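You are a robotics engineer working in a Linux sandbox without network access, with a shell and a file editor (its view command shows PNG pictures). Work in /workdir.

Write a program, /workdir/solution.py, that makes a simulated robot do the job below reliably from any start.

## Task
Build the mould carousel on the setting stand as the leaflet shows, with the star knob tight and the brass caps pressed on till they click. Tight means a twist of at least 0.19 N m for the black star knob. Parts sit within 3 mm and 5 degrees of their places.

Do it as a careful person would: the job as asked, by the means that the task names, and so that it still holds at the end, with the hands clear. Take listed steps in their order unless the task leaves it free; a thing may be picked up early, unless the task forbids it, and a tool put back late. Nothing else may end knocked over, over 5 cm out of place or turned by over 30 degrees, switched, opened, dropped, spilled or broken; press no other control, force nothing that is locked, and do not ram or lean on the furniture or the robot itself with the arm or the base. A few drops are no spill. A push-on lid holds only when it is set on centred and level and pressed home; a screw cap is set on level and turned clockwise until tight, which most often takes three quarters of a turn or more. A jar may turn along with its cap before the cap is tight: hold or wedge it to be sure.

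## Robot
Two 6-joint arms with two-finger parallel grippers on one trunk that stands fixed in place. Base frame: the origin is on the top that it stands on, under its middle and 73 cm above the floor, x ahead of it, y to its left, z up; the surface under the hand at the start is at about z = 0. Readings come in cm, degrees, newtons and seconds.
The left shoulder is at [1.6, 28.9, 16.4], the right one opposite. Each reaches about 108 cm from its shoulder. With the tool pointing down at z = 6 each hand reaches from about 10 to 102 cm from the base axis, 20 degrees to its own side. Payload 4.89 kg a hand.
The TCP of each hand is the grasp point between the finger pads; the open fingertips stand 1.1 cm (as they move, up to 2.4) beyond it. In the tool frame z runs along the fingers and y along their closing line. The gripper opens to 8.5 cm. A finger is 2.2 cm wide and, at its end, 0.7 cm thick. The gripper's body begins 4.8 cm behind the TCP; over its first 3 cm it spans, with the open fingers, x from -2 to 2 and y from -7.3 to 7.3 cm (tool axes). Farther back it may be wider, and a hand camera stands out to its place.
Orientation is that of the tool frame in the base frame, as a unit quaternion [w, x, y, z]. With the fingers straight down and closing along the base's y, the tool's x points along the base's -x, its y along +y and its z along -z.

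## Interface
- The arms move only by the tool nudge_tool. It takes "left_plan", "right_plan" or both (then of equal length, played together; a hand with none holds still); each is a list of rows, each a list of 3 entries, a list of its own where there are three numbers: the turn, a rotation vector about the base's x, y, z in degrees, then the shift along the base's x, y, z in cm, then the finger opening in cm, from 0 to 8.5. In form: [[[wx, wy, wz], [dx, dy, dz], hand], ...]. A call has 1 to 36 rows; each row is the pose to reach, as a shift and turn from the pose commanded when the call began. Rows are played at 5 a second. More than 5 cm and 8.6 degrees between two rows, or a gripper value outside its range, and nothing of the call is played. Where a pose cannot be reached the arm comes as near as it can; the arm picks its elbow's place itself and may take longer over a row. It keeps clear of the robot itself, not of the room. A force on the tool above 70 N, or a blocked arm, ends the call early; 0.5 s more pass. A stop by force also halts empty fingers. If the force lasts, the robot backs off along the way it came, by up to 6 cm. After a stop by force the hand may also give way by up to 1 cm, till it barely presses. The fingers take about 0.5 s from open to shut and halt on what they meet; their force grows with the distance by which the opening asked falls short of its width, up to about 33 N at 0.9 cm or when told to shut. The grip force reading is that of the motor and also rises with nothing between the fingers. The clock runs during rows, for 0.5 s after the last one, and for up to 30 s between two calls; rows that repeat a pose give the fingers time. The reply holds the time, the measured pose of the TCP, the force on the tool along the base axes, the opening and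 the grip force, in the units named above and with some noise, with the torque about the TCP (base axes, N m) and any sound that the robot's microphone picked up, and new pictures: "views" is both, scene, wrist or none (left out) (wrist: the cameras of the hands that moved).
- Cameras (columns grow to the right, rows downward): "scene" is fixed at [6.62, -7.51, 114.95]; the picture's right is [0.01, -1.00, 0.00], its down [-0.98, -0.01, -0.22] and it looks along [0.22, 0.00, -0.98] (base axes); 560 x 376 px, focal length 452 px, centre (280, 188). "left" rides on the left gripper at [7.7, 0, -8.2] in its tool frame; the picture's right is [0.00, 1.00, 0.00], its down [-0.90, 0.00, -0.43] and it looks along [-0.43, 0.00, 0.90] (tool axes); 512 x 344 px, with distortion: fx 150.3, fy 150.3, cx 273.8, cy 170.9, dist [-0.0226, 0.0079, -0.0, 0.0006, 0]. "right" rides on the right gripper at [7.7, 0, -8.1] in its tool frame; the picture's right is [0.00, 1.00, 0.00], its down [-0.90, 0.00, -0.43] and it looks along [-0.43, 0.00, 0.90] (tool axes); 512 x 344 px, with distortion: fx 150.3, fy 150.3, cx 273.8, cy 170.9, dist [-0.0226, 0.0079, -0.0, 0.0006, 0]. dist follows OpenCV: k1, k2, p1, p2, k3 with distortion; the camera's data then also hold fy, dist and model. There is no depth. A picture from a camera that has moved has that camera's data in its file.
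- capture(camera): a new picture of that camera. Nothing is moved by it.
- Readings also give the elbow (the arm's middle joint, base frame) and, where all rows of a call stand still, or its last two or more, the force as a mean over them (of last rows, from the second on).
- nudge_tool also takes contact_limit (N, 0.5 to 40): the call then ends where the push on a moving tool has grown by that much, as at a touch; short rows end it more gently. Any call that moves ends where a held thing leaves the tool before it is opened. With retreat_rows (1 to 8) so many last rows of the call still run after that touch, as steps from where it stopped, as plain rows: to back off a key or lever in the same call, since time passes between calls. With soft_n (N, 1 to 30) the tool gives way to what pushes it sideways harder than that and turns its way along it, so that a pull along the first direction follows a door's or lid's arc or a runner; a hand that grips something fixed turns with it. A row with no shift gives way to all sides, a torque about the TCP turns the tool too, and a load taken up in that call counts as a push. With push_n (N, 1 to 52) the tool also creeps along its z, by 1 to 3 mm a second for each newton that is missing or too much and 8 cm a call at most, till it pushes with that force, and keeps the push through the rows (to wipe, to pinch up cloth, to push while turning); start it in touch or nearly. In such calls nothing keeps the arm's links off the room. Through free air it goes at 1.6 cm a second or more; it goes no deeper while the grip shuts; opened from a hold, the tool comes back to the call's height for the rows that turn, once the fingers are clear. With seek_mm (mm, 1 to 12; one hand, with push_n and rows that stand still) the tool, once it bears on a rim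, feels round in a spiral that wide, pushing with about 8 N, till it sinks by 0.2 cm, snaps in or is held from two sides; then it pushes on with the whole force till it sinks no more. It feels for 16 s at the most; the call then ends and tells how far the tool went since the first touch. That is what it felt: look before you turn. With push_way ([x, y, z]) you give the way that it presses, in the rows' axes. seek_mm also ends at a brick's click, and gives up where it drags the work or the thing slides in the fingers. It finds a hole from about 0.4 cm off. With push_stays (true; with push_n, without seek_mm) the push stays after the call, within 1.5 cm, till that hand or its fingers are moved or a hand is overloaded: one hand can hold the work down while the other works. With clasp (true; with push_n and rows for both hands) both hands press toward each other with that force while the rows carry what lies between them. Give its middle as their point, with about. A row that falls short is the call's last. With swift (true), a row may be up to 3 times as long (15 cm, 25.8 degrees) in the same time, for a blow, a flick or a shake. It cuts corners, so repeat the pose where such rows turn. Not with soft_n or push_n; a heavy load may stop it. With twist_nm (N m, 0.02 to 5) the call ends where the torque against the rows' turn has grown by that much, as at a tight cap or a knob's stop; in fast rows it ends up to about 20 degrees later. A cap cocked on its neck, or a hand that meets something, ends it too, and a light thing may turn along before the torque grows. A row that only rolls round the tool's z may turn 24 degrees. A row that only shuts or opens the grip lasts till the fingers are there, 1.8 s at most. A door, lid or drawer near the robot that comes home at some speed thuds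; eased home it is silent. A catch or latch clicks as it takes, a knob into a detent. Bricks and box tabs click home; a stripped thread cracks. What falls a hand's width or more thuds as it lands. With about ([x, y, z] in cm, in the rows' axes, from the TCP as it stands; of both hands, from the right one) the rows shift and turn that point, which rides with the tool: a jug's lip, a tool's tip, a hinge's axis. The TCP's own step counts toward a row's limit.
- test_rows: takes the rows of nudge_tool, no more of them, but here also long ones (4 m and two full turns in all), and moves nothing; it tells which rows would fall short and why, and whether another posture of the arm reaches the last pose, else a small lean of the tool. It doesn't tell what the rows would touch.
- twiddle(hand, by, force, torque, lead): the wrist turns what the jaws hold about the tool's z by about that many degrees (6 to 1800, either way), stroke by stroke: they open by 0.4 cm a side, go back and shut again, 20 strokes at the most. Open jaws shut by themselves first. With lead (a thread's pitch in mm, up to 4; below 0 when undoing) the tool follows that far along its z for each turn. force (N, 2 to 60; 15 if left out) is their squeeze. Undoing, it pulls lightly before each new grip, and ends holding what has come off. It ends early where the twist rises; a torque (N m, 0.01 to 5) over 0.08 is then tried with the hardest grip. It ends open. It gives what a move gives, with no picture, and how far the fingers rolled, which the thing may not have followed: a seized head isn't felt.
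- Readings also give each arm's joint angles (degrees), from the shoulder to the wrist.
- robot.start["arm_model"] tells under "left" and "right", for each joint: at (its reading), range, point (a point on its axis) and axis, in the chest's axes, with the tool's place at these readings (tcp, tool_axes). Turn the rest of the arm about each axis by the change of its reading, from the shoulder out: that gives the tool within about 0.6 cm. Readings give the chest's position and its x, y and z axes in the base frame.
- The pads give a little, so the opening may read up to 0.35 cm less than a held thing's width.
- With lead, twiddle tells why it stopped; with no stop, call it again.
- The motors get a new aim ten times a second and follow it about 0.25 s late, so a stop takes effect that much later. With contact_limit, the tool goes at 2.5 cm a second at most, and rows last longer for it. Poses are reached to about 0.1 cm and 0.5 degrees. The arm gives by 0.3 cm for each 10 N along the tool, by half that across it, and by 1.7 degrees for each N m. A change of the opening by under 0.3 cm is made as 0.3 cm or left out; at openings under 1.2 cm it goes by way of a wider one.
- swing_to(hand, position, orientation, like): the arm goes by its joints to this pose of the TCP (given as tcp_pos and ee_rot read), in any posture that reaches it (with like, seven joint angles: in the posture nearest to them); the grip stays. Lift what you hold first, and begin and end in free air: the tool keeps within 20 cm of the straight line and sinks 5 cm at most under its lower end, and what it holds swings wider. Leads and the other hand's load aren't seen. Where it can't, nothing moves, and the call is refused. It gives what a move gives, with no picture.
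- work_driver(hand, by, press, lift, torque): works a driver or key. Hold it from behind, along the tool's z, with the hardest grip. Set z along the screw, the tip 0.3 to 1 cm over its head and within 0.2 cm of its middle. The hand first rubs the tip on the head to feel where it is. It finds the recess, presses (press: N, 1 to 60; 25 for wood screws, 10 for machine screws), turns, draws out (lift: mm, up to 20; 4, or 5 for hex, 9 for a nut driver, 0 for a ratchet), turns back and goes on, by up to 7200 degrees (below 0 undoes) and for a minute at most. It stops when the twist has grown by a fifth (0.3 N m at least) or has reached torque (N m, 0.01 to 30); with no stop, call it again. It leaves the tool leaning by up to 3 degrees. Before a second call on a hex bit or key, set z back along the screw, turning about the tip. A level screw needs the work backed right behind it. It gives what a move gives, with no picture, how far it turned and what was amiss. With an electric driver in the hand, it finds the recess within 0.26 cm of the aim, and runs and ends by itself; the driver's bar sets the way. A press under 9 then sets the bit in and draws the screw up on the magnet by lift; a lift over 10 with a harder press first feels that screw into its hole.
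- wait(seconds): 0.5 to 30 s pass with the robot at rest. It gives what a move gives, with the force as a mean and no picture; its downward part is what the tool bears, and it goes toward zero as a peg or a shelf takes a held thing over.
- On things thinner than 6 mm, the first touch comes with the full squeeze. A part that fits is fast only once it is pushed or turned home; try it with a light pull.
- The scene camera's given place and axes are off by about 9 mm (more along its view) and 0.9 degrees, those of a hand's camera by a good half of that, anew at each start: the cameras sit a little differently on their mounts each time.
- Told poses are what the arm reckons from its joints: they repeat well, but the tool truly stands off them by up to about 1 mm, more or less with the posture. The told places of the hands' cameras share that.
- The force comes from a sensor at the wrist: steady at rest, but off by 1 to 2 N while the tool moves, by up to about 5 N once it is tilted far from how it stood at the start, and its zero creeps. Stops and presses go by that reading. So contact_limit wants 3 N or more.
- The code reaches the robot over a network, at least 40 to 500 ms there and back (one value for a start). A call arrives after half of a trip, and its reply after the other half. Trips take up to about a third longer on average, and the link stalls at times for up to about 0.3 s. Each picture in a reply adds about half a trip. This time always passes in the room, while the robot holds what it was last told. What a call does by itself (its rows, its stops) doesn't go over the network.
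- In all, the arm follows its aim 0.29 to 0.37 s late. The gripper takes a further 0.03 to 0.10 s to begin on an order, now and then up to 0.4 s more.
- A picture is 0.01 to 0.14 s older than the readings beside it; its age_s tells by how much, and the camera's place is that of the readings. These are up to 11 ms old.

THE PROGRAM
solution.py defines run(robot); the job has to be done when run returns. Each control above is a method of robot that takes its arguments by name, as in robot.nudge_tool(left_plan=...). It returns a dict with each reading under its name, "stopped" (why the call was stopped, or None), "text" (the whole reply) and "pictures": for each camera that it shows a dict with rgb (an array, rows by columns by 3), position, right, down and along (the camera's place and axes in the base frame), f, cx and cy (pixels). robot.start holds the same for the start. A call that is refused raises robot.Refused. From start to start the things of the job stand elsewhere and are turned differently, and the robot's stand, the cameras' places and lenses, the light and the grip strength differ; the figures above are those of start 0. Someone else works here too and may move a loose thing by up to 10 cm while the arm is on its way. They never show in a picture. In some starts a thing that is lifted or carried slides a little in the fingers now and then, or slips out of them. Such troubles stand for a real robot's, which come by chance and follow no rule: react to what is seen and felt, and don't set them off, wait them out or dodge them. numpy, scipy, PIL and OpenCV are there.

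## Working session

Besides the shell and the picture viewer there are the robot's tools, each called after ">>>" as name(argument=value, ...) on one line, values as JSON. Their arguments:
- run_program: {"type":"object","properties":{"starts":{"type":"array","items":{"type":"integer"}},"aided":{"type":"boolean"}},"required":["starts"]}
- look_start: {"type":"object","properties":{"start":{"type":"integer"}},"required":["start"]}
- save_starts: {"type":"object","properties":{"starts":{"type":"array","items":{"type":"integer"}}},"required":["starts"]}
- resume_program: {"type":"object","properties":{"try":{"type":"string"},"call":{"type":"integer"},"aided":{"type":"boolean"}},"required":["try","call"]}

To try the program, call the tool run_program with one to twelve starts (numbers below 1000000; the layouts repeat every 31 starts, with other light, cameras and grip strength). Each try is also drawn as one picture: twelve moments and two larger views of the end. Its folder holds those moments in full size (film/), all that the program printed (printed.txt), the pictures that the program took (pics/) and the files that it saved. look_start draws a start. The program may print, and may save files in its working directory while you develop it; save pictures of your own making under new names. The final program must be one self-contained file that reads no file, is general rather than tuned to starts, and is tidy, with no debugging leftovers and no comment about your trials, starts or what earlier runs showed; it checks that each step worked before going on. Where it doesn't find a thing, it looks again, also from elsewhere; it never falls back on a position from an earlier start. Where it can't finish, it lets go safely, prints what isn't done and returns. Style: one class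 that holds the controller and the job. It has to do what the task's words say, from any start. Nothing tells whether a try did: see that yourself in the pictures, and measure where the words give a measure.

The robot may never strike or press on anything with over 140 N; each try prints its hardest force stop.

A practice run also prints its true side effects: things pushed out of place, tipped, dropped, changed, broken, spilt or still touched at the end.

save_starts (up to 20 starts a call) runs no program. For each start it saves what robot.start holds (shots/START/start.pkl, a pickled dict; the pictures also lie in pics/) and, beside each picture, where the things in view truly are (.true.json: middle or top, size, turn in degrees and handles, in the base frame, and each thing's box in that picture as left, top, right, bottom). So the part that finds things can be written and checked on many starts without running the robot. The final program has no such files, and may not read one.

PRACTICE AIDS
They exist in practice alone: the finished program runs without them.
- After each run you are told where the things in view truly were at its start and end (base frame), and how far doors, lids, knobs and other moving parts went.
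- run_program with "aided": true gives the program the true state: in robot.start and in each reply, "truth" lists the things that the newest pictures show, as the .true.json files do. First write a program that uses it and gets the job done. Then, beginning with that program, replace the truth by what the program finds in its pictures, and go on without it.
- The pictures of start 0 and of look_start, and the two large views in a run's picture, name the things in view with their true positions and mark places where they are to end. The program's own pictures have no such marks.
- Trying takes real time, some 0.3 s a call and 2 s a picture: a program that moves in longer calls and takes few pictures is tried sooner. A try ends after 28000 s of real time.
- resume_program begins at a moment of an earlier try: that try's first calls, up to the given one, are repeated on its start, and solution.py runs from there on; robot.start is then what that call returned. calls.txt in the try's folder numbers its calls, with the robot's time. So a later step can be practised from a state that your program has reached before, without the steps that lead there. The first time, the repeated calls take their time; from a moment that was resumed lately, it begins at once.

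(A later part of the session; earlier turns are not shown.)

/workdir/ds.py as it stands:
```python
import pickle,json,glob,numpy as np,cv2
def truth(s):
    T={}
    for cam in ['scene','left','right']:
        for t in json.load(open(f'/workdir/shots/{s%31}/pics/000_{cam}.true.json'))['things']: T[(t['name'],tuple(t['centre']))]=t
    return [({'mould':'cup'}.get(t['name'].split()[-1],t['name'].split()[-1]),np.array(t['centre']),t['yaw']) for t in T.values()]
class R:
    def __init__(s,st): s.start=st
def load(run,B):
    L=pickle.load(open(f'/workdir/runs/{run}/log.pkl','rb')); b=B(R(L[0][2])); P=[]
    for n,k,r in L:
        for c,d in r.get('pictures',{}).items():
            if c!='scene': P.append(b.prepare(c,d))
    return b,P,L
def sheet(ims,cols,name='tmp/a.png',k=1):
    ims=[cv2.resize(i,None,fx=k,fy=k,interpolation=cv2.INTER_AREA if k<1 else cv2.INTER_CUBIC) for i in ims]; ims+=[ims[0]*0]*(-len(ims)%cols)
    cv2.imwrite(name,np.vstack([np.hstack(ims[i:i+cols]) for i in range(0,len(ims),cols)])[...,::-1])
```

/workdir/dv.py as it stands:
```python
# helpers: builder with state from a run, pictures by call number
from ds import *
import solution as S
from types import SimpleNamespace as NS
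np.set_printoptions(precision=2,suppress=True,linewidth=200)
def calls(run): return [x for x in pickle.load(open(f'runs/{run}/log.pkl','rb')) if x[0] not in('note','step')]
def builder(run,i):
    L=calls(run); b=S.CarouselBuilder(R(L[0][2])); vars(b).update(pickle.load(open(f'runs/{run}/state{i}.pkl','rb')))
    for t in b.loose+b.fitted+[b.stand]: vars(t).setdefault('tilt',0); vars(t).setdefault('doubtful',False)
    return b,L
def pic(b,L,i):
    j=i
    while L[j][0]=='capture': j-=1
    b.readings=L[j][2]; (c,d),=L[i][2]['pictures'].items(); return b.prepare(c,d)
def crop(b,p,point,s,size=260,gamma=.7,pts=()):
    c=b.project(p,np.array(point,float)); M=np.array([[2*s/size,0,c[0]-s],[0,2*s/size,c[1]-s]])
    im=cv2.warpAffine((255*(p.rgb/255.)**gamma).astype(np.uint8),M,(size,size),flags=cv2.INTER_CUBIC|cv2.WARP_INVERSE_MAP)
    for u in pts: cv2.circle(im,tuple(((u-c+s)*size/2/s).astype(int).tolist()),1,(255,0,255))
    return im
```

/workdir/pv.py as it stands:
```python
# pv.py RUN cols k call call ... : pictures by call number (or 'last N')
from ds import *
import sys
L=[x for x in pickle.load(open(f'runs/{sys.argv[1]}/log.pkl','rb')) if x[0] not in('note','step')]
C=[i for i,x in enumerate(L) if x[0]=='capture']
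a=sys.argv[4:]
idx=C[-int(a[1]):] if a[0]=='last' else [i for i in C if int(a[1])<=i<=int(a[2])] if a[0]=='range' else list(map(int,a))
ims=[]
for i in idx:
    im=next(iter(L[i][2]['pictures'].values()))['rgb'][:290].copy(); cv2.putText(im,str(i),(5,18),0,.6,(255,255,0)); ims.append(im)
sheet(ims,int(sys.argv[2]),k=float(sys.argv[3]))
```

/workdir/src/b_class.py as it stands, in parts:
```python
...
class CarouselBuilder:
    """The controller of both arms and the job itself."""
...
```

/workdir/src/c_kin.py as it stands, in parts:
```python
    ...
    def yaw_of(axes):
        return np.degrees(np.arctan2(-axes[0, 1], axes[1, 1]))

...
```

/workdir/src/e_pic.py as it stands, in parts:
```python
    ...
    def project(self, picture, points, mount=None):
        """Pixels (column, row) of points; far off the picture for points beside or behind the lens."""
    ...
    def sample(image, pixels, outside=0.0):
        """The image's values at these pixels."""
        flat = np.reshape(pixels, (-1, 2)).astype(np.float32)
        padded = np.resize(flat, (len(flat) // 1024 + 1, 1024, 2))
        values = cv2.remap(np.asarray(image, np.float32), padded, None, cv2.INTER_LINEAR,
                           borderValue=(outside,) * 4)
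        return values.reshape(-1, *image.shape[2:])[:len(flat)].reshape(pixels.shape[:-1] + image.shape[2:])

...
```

View /workdir/runs/013_start17/film.png

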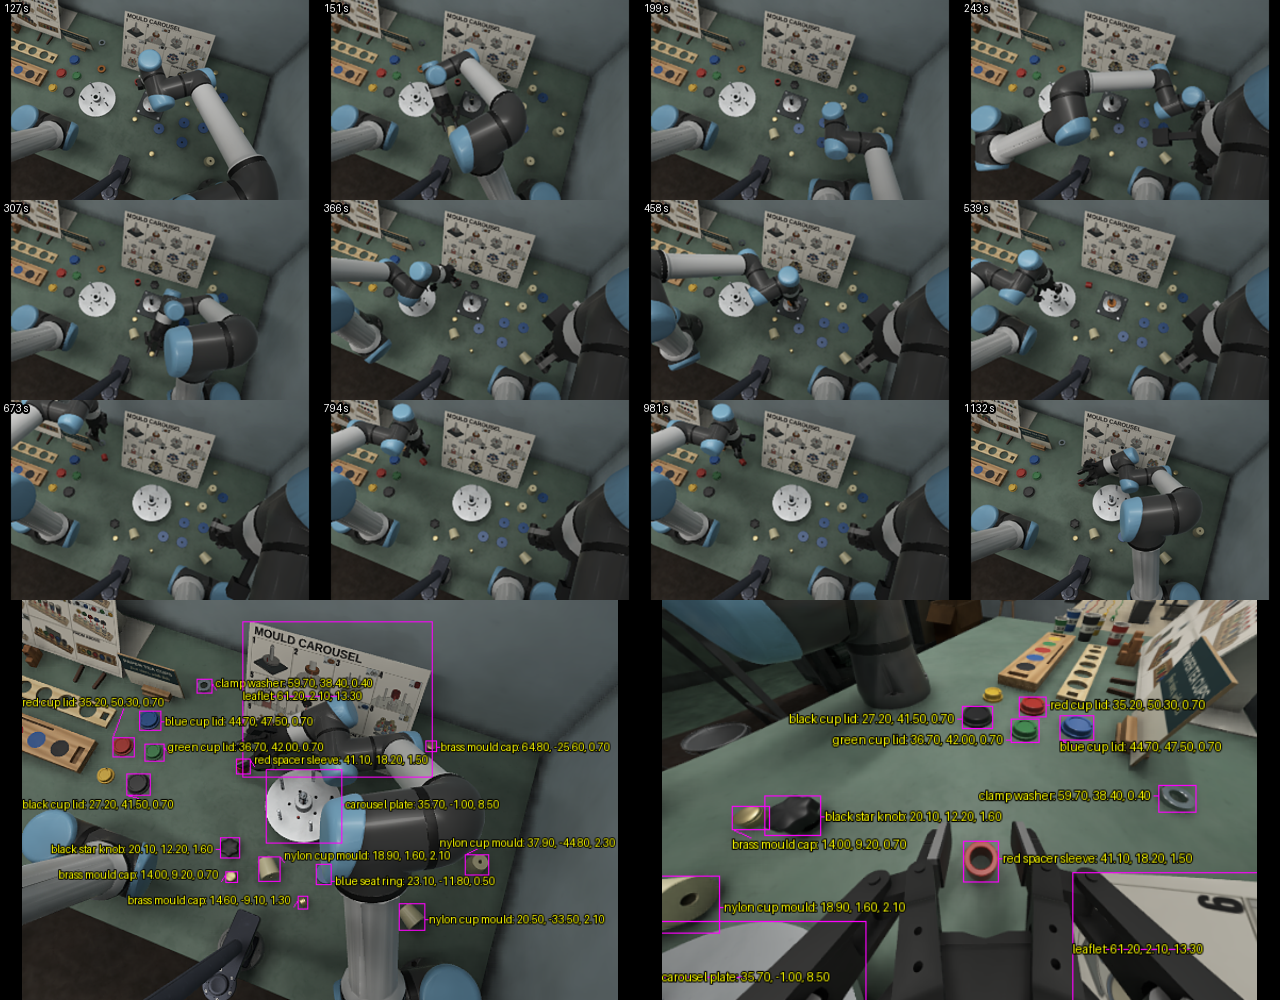

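```bash
cd /workdir && cat lg.py; python3 lg.py 013_start17 a 73:160 | cut -c1-220
```

```text
import pickle,sys,numpy as np,re
np.set_printoptions(precision=2,suppress=True,linewidth=200)
L=pickle.load(open(f'runs/{sys.argv[1]}/log.pkl','rb')); mode=sys.argv[2] if len(sys.argv)>2 else 'n'
lo,hi=(map(int,sys.argv[3].split(':')) if len(sys.argv)>3 else (0,9999)); c=0
for n,k,r in L:
    if n not in('note','step','start'): c+=1
    if not lo<=c<=hi: continue
    if n in('note','step'): print(' ',n[0],*[round(float(x),2) if isinstance(x,(float,np.floating)) else x for x in k])
    elif n not in('start','capture'):
        h='left' if 'left_plan' in k or k.get('hand')=='left' else 'right'
        opt={a:v for a,v in k.items() if not a.endswith('plan') and a not in('views','hand')}
        txt=' '.join(l for l in r['text'].split('\n') if not re.match(r'(left_|right_|time|chest|(left|right) joints allow)',l))
        if mode=='a' or (mode=='o' and (opt or r['stopped'])) or (r['stopped'] and not opt):
            print(c,f"{r['time']:.0f}s",h[0],n[:4],len(k.get(h+'_plan',[])),opt,np.array(r[h+'_tcp_pos']),np.array(r[h+'_ft_force']).round(1),np.array(r[h+'_torque']),r[h+'_gripper_width'],re.sub(r"stopped in row|\(\w+ hand\)|; the commanded.*|by as much as was asked|the \w+ tool went since the first|, or is held from two sides","",txt)[:200])
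  n seen plate left
  s 2 ('sleeve', None) 73
74 581s l nudg 21 {} [41.63 13.23  8.39] [-0.4  0.8  0.6] [-0.13 -0.03 -0.02] 4.77 hardest press of base, trunk or arm so far: 78 N
76 583s l nudg 2 {} [41.55 13.07  8.29] [0.1 0.4 0.4] [-0.08  0.03  0.  ] 4.77 hardest press of base, trunk or arm so far: 78 N
77 585s l nudg 2 {} [41.66 13.29  8.24] [-0.1  0.4  0.8] [-0.09  0.   -0.02] 4.77 hardest press of base, trunk or arm so far: 78 N
78 586s l nudg 2 {} [41.63 13.12  8.33] [-0.4  0.5  0.8] [-0.09 -0.05 -0.04] 4.77 hardest press of base, trunk or arm so far: 78 N
79 590s l nudg 7 {'contact_limit': 5} [41.61 13.23  2.85] [0.1 0.6 0.4] [-0.1   0.01  0.01] 4.77 hardest press of base, trunk or arm so far: 78 N
80 591s l nudg 2 {} [41.61 13.23  2.86] [-0.2  0.3  0.9] [-0.08 -0.02  0.  ] 3.13 hardest press of base, trunk or arm so far: 78 N
82 594s l nudg 4 {} [41.59 13.23  8.32] [-0.3  0.7  0. ] [-0.12 -0.03 -0.03] 3.13 hardest press of base, trunk or arm so far: 78 N
83 598s l nudg 15 {} [50.62 33.21  8.37] [-0.3 -0.5  0.3] [ 0.06 -0.01  0.01] 3.13 hardest press of base, trunk or arm so far: 78 N
84 602s l nudg 7 {'contact_limit': 4} [50.65 33.23  2.85] [-0.4  0.   1.4] [ 0.   -0.05  0.02] 3.13 hardest press of base, trunk or arm so far: 78 N  7 : the force on the tool changed 
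85 604s l nudg 2 {} [50.65 33.23  2.84] [-0.9  0.1  0.8] [-0.02 -0.07  0.01] 4.41 hardest press of base, trunk or arm so far: 78 N
86 605s l nudg 4 {} [50.62 33.2   8.35] [-0.7 -0.2  0.2] [ 0.03 -0.06  0.  ] 4.41 hardest press of base, trunk or arm so far: 78 N
87 611s l nudg 19 {} [51.52 33.29 11.5 ] [-0.4 -0.4  0.1] [ 0.05 -0.04  0.  ] 4.41 hardest press of base, trunk or arm so far: 78 N
89 617s l nudg 20 {} [51.51 33.21 11.49] [-0.3 -0.4  0.6] [ 0.05 -0.02  0.  ] 4.41 hardest press of base, trunk or arm so far: 78 N
91 622s l nudg 17 {} [51.56 33.24 11.49] [-0.2 -0.2  0.3] [ 0.02 -0.01  0.  ] 4.41 hardest press of base, trunk or arm so far: 78 N
  n examined sleeve [50.05 32.99  1.6 ] 1.89 90 3 [1.28 1.82]
93 630s l nudg 22 {} [13.49 28.57 68.48] [-0.3 -0.2  0.1] [ 0.03 -0.03  0.  ] 4.41 hardest press of base, trunk or arm so far: 78 N
94 637s r nudg 32 {} [51.92 33.05  8.27] [ 0.3  0.2 -0.5] [-0.02  0.05 -0.02] 4.81 hardest press of base, trunk or arm so far: 78 N
96 640s r nudg 2 {} [52.02 32.96  8.13] [-0.5  0.   0.3] [ 0.   -0.05 -0.01] 4.81 hardest press of base, trunk or arm so far: 78 N
97 644s r nudg 7 {'contact_limit': 5} [52.01 32.93  2.68] [-0.3 -0.1  0.5] [ 0.02 -0.03  0.  ] 4.81 hardest press of base, trunk or arm so far: 78 N
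98 645s r nudg 2 {} [52.01 32.93  2.68] [ 0.1 -0.3  0.5] [ 0.04  0.03 -0.01] 3.15 hardest press of base, trunk or arm so far: 78 N
100 648s r nudg 4 {} [52.03 32.93  8.11] [ 0.1  0.6 -0.6] [-0.07  0.02 -0.02] 3.15 hardest press of base, trunk or arm so far: 78 N
101 653s r nudg 21 {} [51.31 31.84  8.26] [-0.1  0.3 -0.5] [-0.04  0.   -0.02] 3.15 hardest press of base, trunk or arm so far: 78 N
102 657s r nudg 7 {'contact_limit': 4} [51.36 31.88  2.66] [0.5 0.4 0.5] [-0.01  0.05 -0.02] 3.15 hardest press of base, trunk or arm so far: 78 N  7 : the force on the tool changed 
103 658s r nudg 2 {} [51.36 31.87  2.66] [ 0.  -0.3 -0.4] [ 0.05  0.02 -0.02] 4.43 hardest press of base, trunk or arm so far: 78 N
104 660s r nudg 4 {} [51.34 31.85  8.18] [-0.3  0.2 -0.5] [-0.01 -0.03 -0.03] 4.43 hardest press of base, trunk or arm so far: 78 N
105 668s r nudg 32 {} [ 13.46 -28.57  68.47] [0.6 0.7 0.2] [-0.08  0.11 -0.01] 4.43 hardest press of base, trunk or arm so far: 78 N
106 673s l nudg 20 {} [53.81 31.93 19.78] [-0.4 -0.1  0.6] [ 0.   -0.04  0.03] 4.41 hardest press of base, trunk or arm so far: 78 N
107 675s l nudg 4 {} [51.84 32.27 11.53] [-0.4  0.   0.5] [ 0.   -0.04  0.02] 4.41 hardest press of base, trunk or arm so far: 78 N
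109 681s l nudg 19 {} [51.84 32.27 11.53] [-0.3  0.1  0.1] [-0.01 -0.03  0.01] 4.41 hardest press of base, trunk or arm so far: 78 N
111 686s l nudg 17 {} [51.83 32.24 11.48] [-0.4  0.2  0.3] [-0.05 -0.04  0.02] 4.41 hardest press of base, trunk or arm so far: 78 N
  n examined sleeve [50.19 31.68  1.6 ] 39.83 90 3 [1.28 1.72]
113 694s l nudg 20 {} [51.15 31.53  9.88] [-0.1 -0.3  0. ] [0.03 0.02 0.01] 4.81 hardest press of base, trunk or arm so far: 78 N
114 698s l nudg 17 {} [51.95 33.14  8.3 ] [ 0.1  0.  -0.1] [-0.01  0.02  0.02] 4.81 hardest press of base, trunk or arm so far: 78 N
116 703s l nudg 7 {'contact_limit': 5} [51.98 33.14  2.68] [-0.6 -0.1  0.2] [ 0.01 -0.07  0.03] 4.81 hardest press of base, trunk or arm so far: 78 N
117 704s l nudg 2 {} [51.98 33.13  2.69] [-0.1 -0.3  0.5] [0.03 0.01 0.03] 3.09 hardest press of base, trunk or arm so far: 78 N
119 707s l nudg 4 {} [51.97 33.14  8.24] [-0.3  0.1 -0.1] [-0.02 -0.02  0.  ] 3.09 hardest press of base, trunk or arm so far: 78 N
120 712s l nudg 19 {} [50.68 33.31  8.13] [-0.3 -0.1 -0.3] [ 0.03 -0.02  0.02] 3.09 hardest press of base, trunk or arm so far: 78 N
121 716s l nudg 7 {'contact_limit': 4} [50.67 33.29  2.69] [-0.1  0.   1.2] [ 0.01 -0.02  0.03] 3.09 hardest press of base, trunk or arm so far: 78 N  7 : the force on the tool changed 
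122 718s l nudg 2 {} [50.67 33.29  2.68] [-0.7  0.4  0.5] [-0.06 -0.06  0.02] 4.41 hardest press of base, trunk or arm so far: 78 N
123 720s l nudg 4 {} [50.67 33.29  8.17] [-0.3  0.3  0.2] [-0.04 -0.01  0.  ] 4.41 hardest press of base, trunk or arm so far: 78 N
124 724s l nudg 17 {} [51.46 33.29 11.48] [-0.5  0.4 -0.2] [-0.06 -0.05  0.01] 4.41 hardest press of base, trunk or arm so far: 78 N
126 730s l nudg 17 {} [51.5  33.32 11.53] [-0.3  0.1  0.1] [-0.02 -0.03  0.01] 4.41 hardest press of base, trunk or arm so far: 78 N
128 735s l nudg 17 {} [51.5  33.32 11.47] [-0.3 -0.1  0. ] [ 0.   -0.01  0.01] 4.41 hardest press of base, trunk or arm so far: 78 N
  n examined sleeve [50.   33.37  1.6 ] 0.11 90 3 [1.31 1.86]
130 742s l nudg 22 {} [13.43 28.57 68.45] [0.  0.1 0. ] [-0.02  0.03  0.01] 4.41 hardest press of base, trunk or arm so far: 78 N
131 748s r nudg 25 {} [55.88 21.11 29.03] [ 0.8  0.1 -0.5] [ 0.01  0.12 -0.02] 4.83 hardest press of base, trunk or arm so far: 78 N
132 751s r nudg 9 {} [52.1  33.37  8.17] [-0.1  0.4 -0.2] [-0.05 -0.01 -0.01] 4.83 hardest press of base, trunk or arm so far: 78 N
134 754s r nudg 2 {} [52.01 33.21  8.16] [ 0.3  0.9 -0.1] [-0.12  0.07 -0.01] 4.83 hardest press of base, trunk or arm so far: 78 N
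135 758s r nudg 7 {'contact_limit': 5} [52.01 33.19  2.69] [-0.1  1.   0.2] [-0.14  0.   -0.01] 4.83 hardest press of base, trunk or arm so far: 78 N
136 760s r nudg 2 {} [52.02 33.19  2.68] [-0.2  1.1  0.4] [-0.14 -0.01 -0.01] 3.09 hardest press of base, trunk or arm so far: 78 N
138 762s r nudg 4 {} [52.05 33.21  8.16] [-0.5  0.3 -0.7] [-0.05 -0.07 -0.03] 3.09 hardest press of base, trunk or arm so far: 78 N
139 767s r nudg 19 {} [48.86 31.36  8.16] [-0.1  0.1  0. ] [-0.01 -0.02 -0.01] 3.09 hardest press of base, trunk or arm so far: 78 N
140 771s r nudg 7 {'contact_limit': 4} [48.84 31.36  2.66] [-0.2  0.5  1.2] [-0.06 -0.04 -0.01] 3.09 hardest press of base, trunk or arm so far: 78 N  7 : the force on the tool changed 
141 772s r nudg 2 {} [48.84 31.36  2.65] [-0.2  0.2  0.6] [-0.02 -0.02 -0.01] 4.41 hardest press of base, trunk or arm so far: 78 N
142 774s r nudg 4 {} [48.82 31.33  8.11] [ 0.1  0.4 -0.4] [-0.05  0.03 -0.04] 4.41 hardest press of base, trunk or arm so far: 78 N
143 782s r nudg 30 {} [ 13.51 -28.61  68.46] [0.7 0.4 0.2] [-0.04  0.1  -0.02] 4.41 hardest press of base, trunk or arm so far: 78 N
144 787s l nudg 20 {} [51.52 31.75 19.78] [-0.6 -0.3  0.4] [ 0.02 -0.07  0.02] 4.41 hardest press of base, trunk or arm so far: 78 N
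145 789s l nudg 4 {} [49.19 32.06 11.46] [-0.5  0.4  0.4] [-0.07 -0.05  0.02] 4.41 hardest press of base, trunk or arm so far: 78 N
147 794s l nudg 17 {} [49.21 31.99 11.47] [-0.2  0.  -0.2] [-0.02  0.    0.02] 4.41 hardest press of base, trunk or arm so far: 78 N
149 799s l nudg 17 {} [49.22 31.98 11.54] [-0.6  0.2  0. ] [-0.04 -0.06  0.01] 4.41 hardest press of base, trunk or arm so far: 78 N
  n examined sleeve [48.07 30.72  1.6 ] 61.16 90 3 [1.25 1.72]
151 807s l nudg 20 {} [49.2  32.4   9.32] [-0.3  0.2  0. ] [-0.04 -0.03  0.02] 4.81 hardest press of base, trunk or arm so far: 78 N
152 810s l nudg 12 {} [49.03 32.54  8.17] [-0.2  0.2  0.3] [-0.03 -0.02  0.01] 4.81 hardest press of base, trunk or arm so far: 78 N
154 813s l nudg 2 {} [49.25 32.77  8.26] [-0.4 -0.3 -0.2] [ 0.02 -0.03  0.01] 4.81 hardest press of base, trunk or arm so far: 78 N
155 816s l nudg 7 {'contact_limit': 5} [49.15 32.72  4.55] [-0.6  0.2  0.9] [-0.02 -0.07  0.01] 4.81 hardest press of base, trunk or arm so far: 78 N  5 : the force on the tool changed 
156 817s l nudg 3 {} [49.17 32.77 10.03] [-0.1  0.4  0.1] [-0.08  0.01  0.  ] 4.81 hardest press of base, trunk or arm so far: 78 N
  n SETBACK the fingers met something on the way to the sleeve
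157 819s l nudg 2 {} [49.19 32.75  8.25] [-0.7  0.1  0.2] [-0.04 -0.07  0.03] 4.81 hardest press of base, trunk or arm so far: 78 N
159 824s l nudg 7 {'contact_limit': 5} [49.19 32.76  4.5 ] [-0.8 -0.7  0.6] [ 0.09 -0.1   0.01] 4.81 hardest press of base, trunk or arm so far: 78 N  6 : the force on the tool changed 
160 825s l nudg 3 {} [49.14 32.75 10.01] [ 0.  -0.1 -0.5] [0.   0.04 0.  ] 4.81 hardest press of base, trunk or arm so far: 78 N
  n SETBACK the fingers met something on the way to the sleeve
```

```bash
cd /workdir && python3 pv.py 013_start17 2 1.2 153 158 150 133; python3 - <<'EOF'
from dv import *
L=calls('013_start17')
from scipy.spatial.transform import Rotation as Rt
for i,h in((79,'left'),(97,'right'),(102,'right'),(116,'left'),(155,'left'),(159,'left'),(165,'left')):
    r=L[i][2]; w=r[h+'_ee_rot']; A=Rt.from_quat(w[1:]+w[:1]).as_matrix(); print(i,r[h+'_tcp_pos'],S.CarouselBuilder.yaw_of(A).round(),np.degrees(np.arcsin(A[2,0])).round(),r[h+'_joint angles'],r['stopped'])
L=calls('011_start17')
for i,(n,k,r) in enumerate(L):
    if 'leant' in r.get('text',''): print(i,[l for l in r['text'].split('\n') if 'leant' in l],r['left_joint angles'],r['right_joint angles'])
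EOF
```

```text
79 [41.61, 13.23, 2.85] 101.0 -10.0 [26.4, 15.8, 0.0, 123.1, 132.7, 98.2, 127.6] None
97 [52.01, 32.93, 2.68] -180.0 -0.0 [49.7, 65.0, 0.0, 36.0, 100.9, 90.1, -130.6] None
102 [51.36, 31.88, 2.66] 40.0 0.0 [49.6, 62.4, 0.0, 41.1, 103.2, 90.0, 9.3] stopped in row 7 (right hand): the force on the tool changed by as much as was asked; the commanded pose now lies on the row's line, as far along as the tool got
116 [51.98, 33.14, 2.68] -140.0 -5.0 [-7.2, 15.0, 0.0, 124.7, 135.4, 87.3, -147.3] None
155 [49.15, 32.72, 4.55] -119.0 -5.0 [-7.9, 8.9, 0.0, 129.3, 135.3, 86.0, -127.4] stopped in row 5 (left hand): the force on the tool changed by as much as was asked; the commanded pose now lies on the row's line, as far along as the tool got
159 [49.19, 32.76, 4.5] -119.0 -5.0 [-7.6, 9.1, 0.0, 129.1, 135.2, 86.5, -127.1] stopped in row 6 (left hand): the force on the tool changed by as much as was asked; the commanded pose now lies on the row's line, as far along as the tool got
165 [49.2, 32.76, 4.53] -120.0 -5.0 [-7.7, 9.1, 0.0, 129.1, 135.2, 86.4, -127.6] stopped in row 5 (left hand): the force on the tool changed by as much as was asked; the commanded pose now lies on the row's line, as far along as the tool got
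48 ['the left forearm leant on something, up to 63 N'] [66.5, 61.8, 0.0, 76.0, 188.1, 128.8, -151.9] [0.5, -22.0, 0.0, 42.1, 20.2, 90.2, 70.8]
49 ['the left forearm leant on something, up to 76 N'] [66.5, 61.9, 0.0, 75.9, 188.6, 128.8, -152.0] [0.5, -22.0, 0.0, 42.1, 20.2, 90.2, 70.7]
50 ['the left forearm leant on something, up to 68 N'] [66.5, 57.8, 0.0, 77.4, 185.1, 128.8, -152.0] [0.5, -22.0, 0.0, 42.1, 20.2, 90.2, 70.8]
```

View /workdir/tmp/a.png

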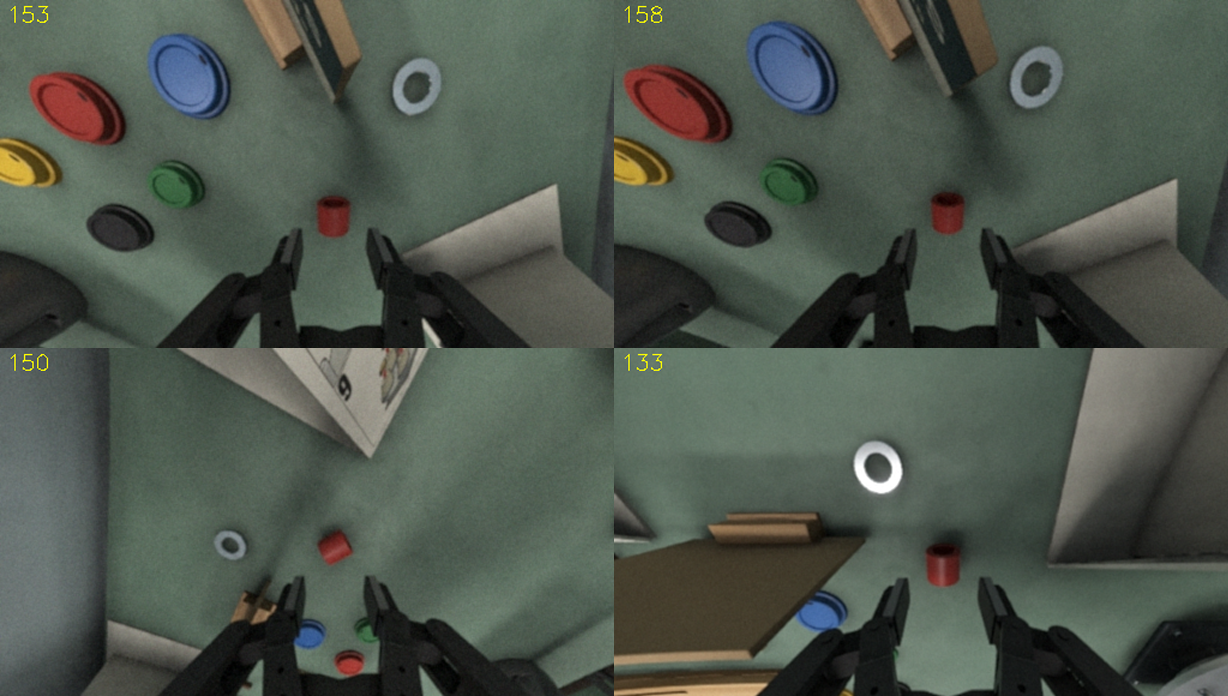

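```bash
cd /workdir && cat > t_cl.py <<'EOF'
from dv import *
import sys
ims=[]
for run,i in (('010_start17',0),('013_start17',2),('010_start0',0),('010_start13',0),('010_start20',0)):
    b,L=builder(run,i)
    U=b.unseen; acc=np.logical_and.accumulate(U,axis=2)
    low=U[:,:,:16]; top=np.where(low.any(2),16-np.argmax(low[:,:,::-1],2),0)
    pts=b.clutter.data[:-1]; H=np.zeros(U.shape[:2]); ij=np.round(pts-b.unseen_origin).astype(int); np.maximum.at(H,(ij[:,0],ij[:,1]),ij[:,2]+1)
    def show(A):
        A=np.pad(A,((0,90-A.shape[0]),(0,190-A.shape[1])))
        return cv2.applyColorMap(np.clip(A*16,0,255).astype(np.uint8),cv2.COLORMAP_TURBO)[::-1,::-1,::-1]
    ims+=[cv2.resize(show(A),None,fx=3,fy=3,interpolation=0) for A in (top,H)]
sheet(ims,2)
EOF
python3 t_cl.py; python3 - <<'EOF'
import json,collections
names=collections.Counter()
for s in range(31):
    for cam in ['scene','left','right']:
        for t in json.load(open(f'/workdir/shots/{s}/pics/000_{cam}.true.json'))['things']: names[t['name']]+=1
print(names)
EOF
```

```text
Counter({'nylon cup mould': 462, 'blue seat ring': 456, 'brass mould cap': 198, 'bronze thrust collar': 93, 'carousel plate': 93, 'red spacer sleeve': 93, 'clamp washer': 93})
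```

View /workdir/tmp/a.png

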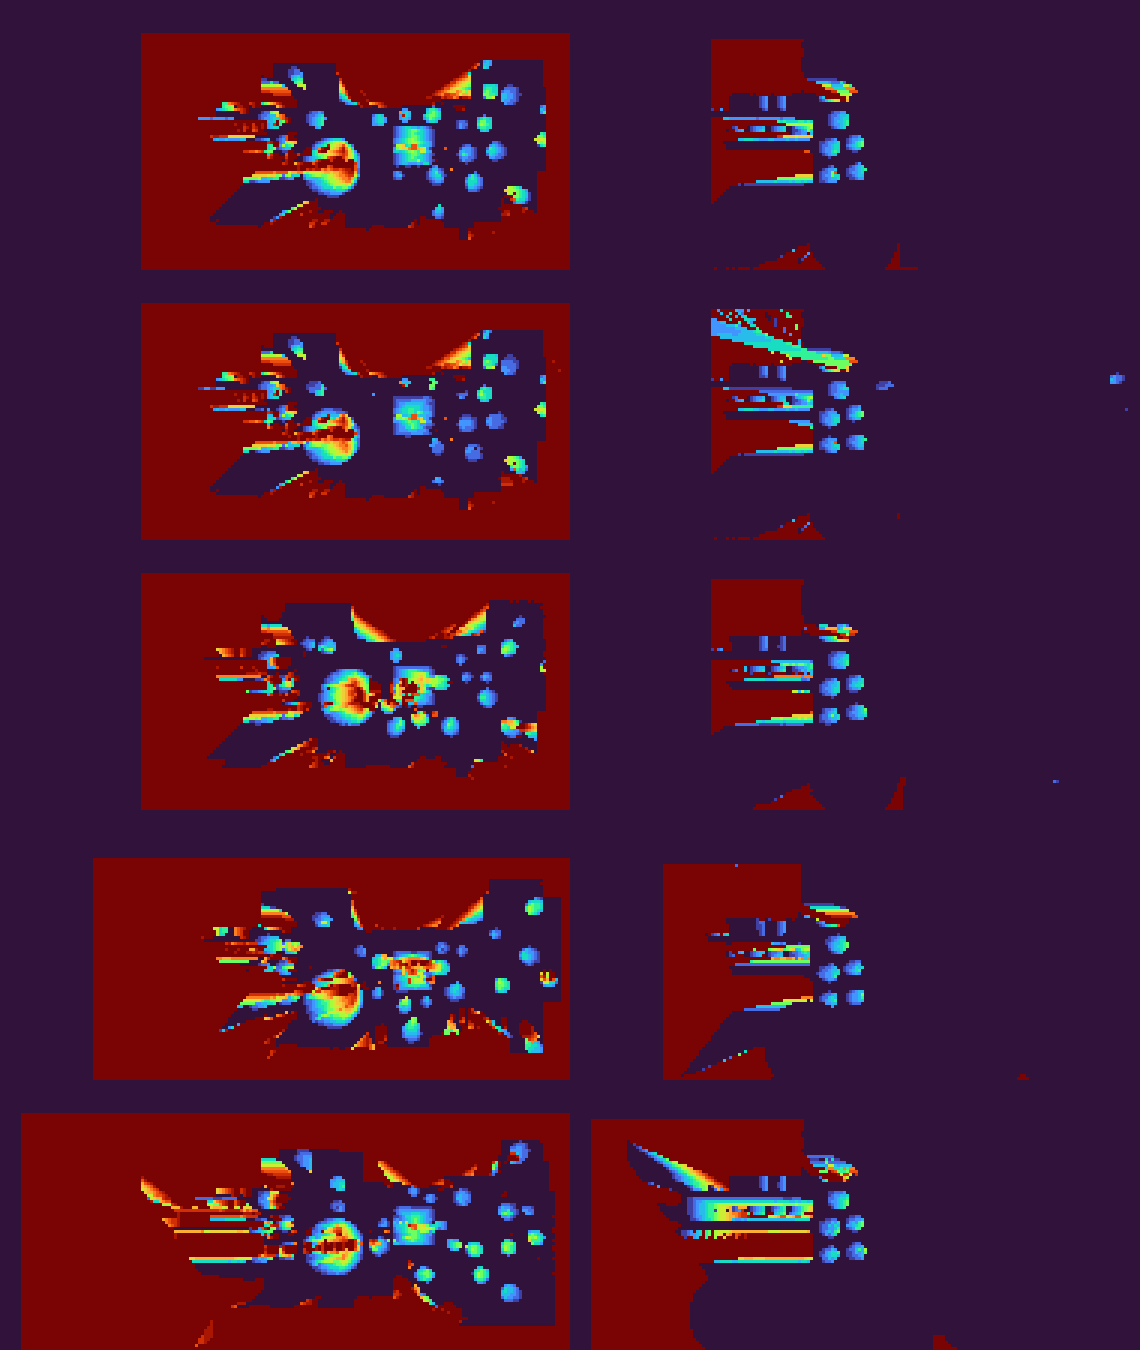

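```bash
cd /workdir && cat > t_cl2.py <<'EOF'
from dv import *
ims=[]
for run in ('010_start17','013_start17','010_start0','010_start13','010_start20'):
    b,L=builder(run,0 if run[:3]=='010' else 2)
    res=[]
    for i,(n,k,r) in enumerate(L):
        if n!='capture' or (run[:3]=='010' and i>60): continue
        p=pic(b,L,i)
        pts=np.array([[x,y,z] for x in (55.5,56.5) for y in np.arange(45,56,1.) for z in (3,5,7)])
        px=b.project(p,pts); 
        bare=cv2.morphologyEx(p.table.astype(np.uint8),cv2.MORPH_OPEN,np.ones((3,3)))
        res.append((b.sample(bare*p.clear,px).mean(),i,p,px))
    for f,i,p,px in sorted(res,key=lambda t:-t[0])[:2]:
        im=p.rgb.copy(); im2=im.copy(); im2[p.table]=(im2[p.table]*.5+[100,0,100]).astype(np.uint8)
        cv2.putText(im,f'{run} {i} {f:.2f}',(5,20),0,.6,(255,255,0))
        ims+=[im,im2]
sheet(ims,4,k=.75)
EOF
python3 t_cl2.py
```

```text
(no output)
```

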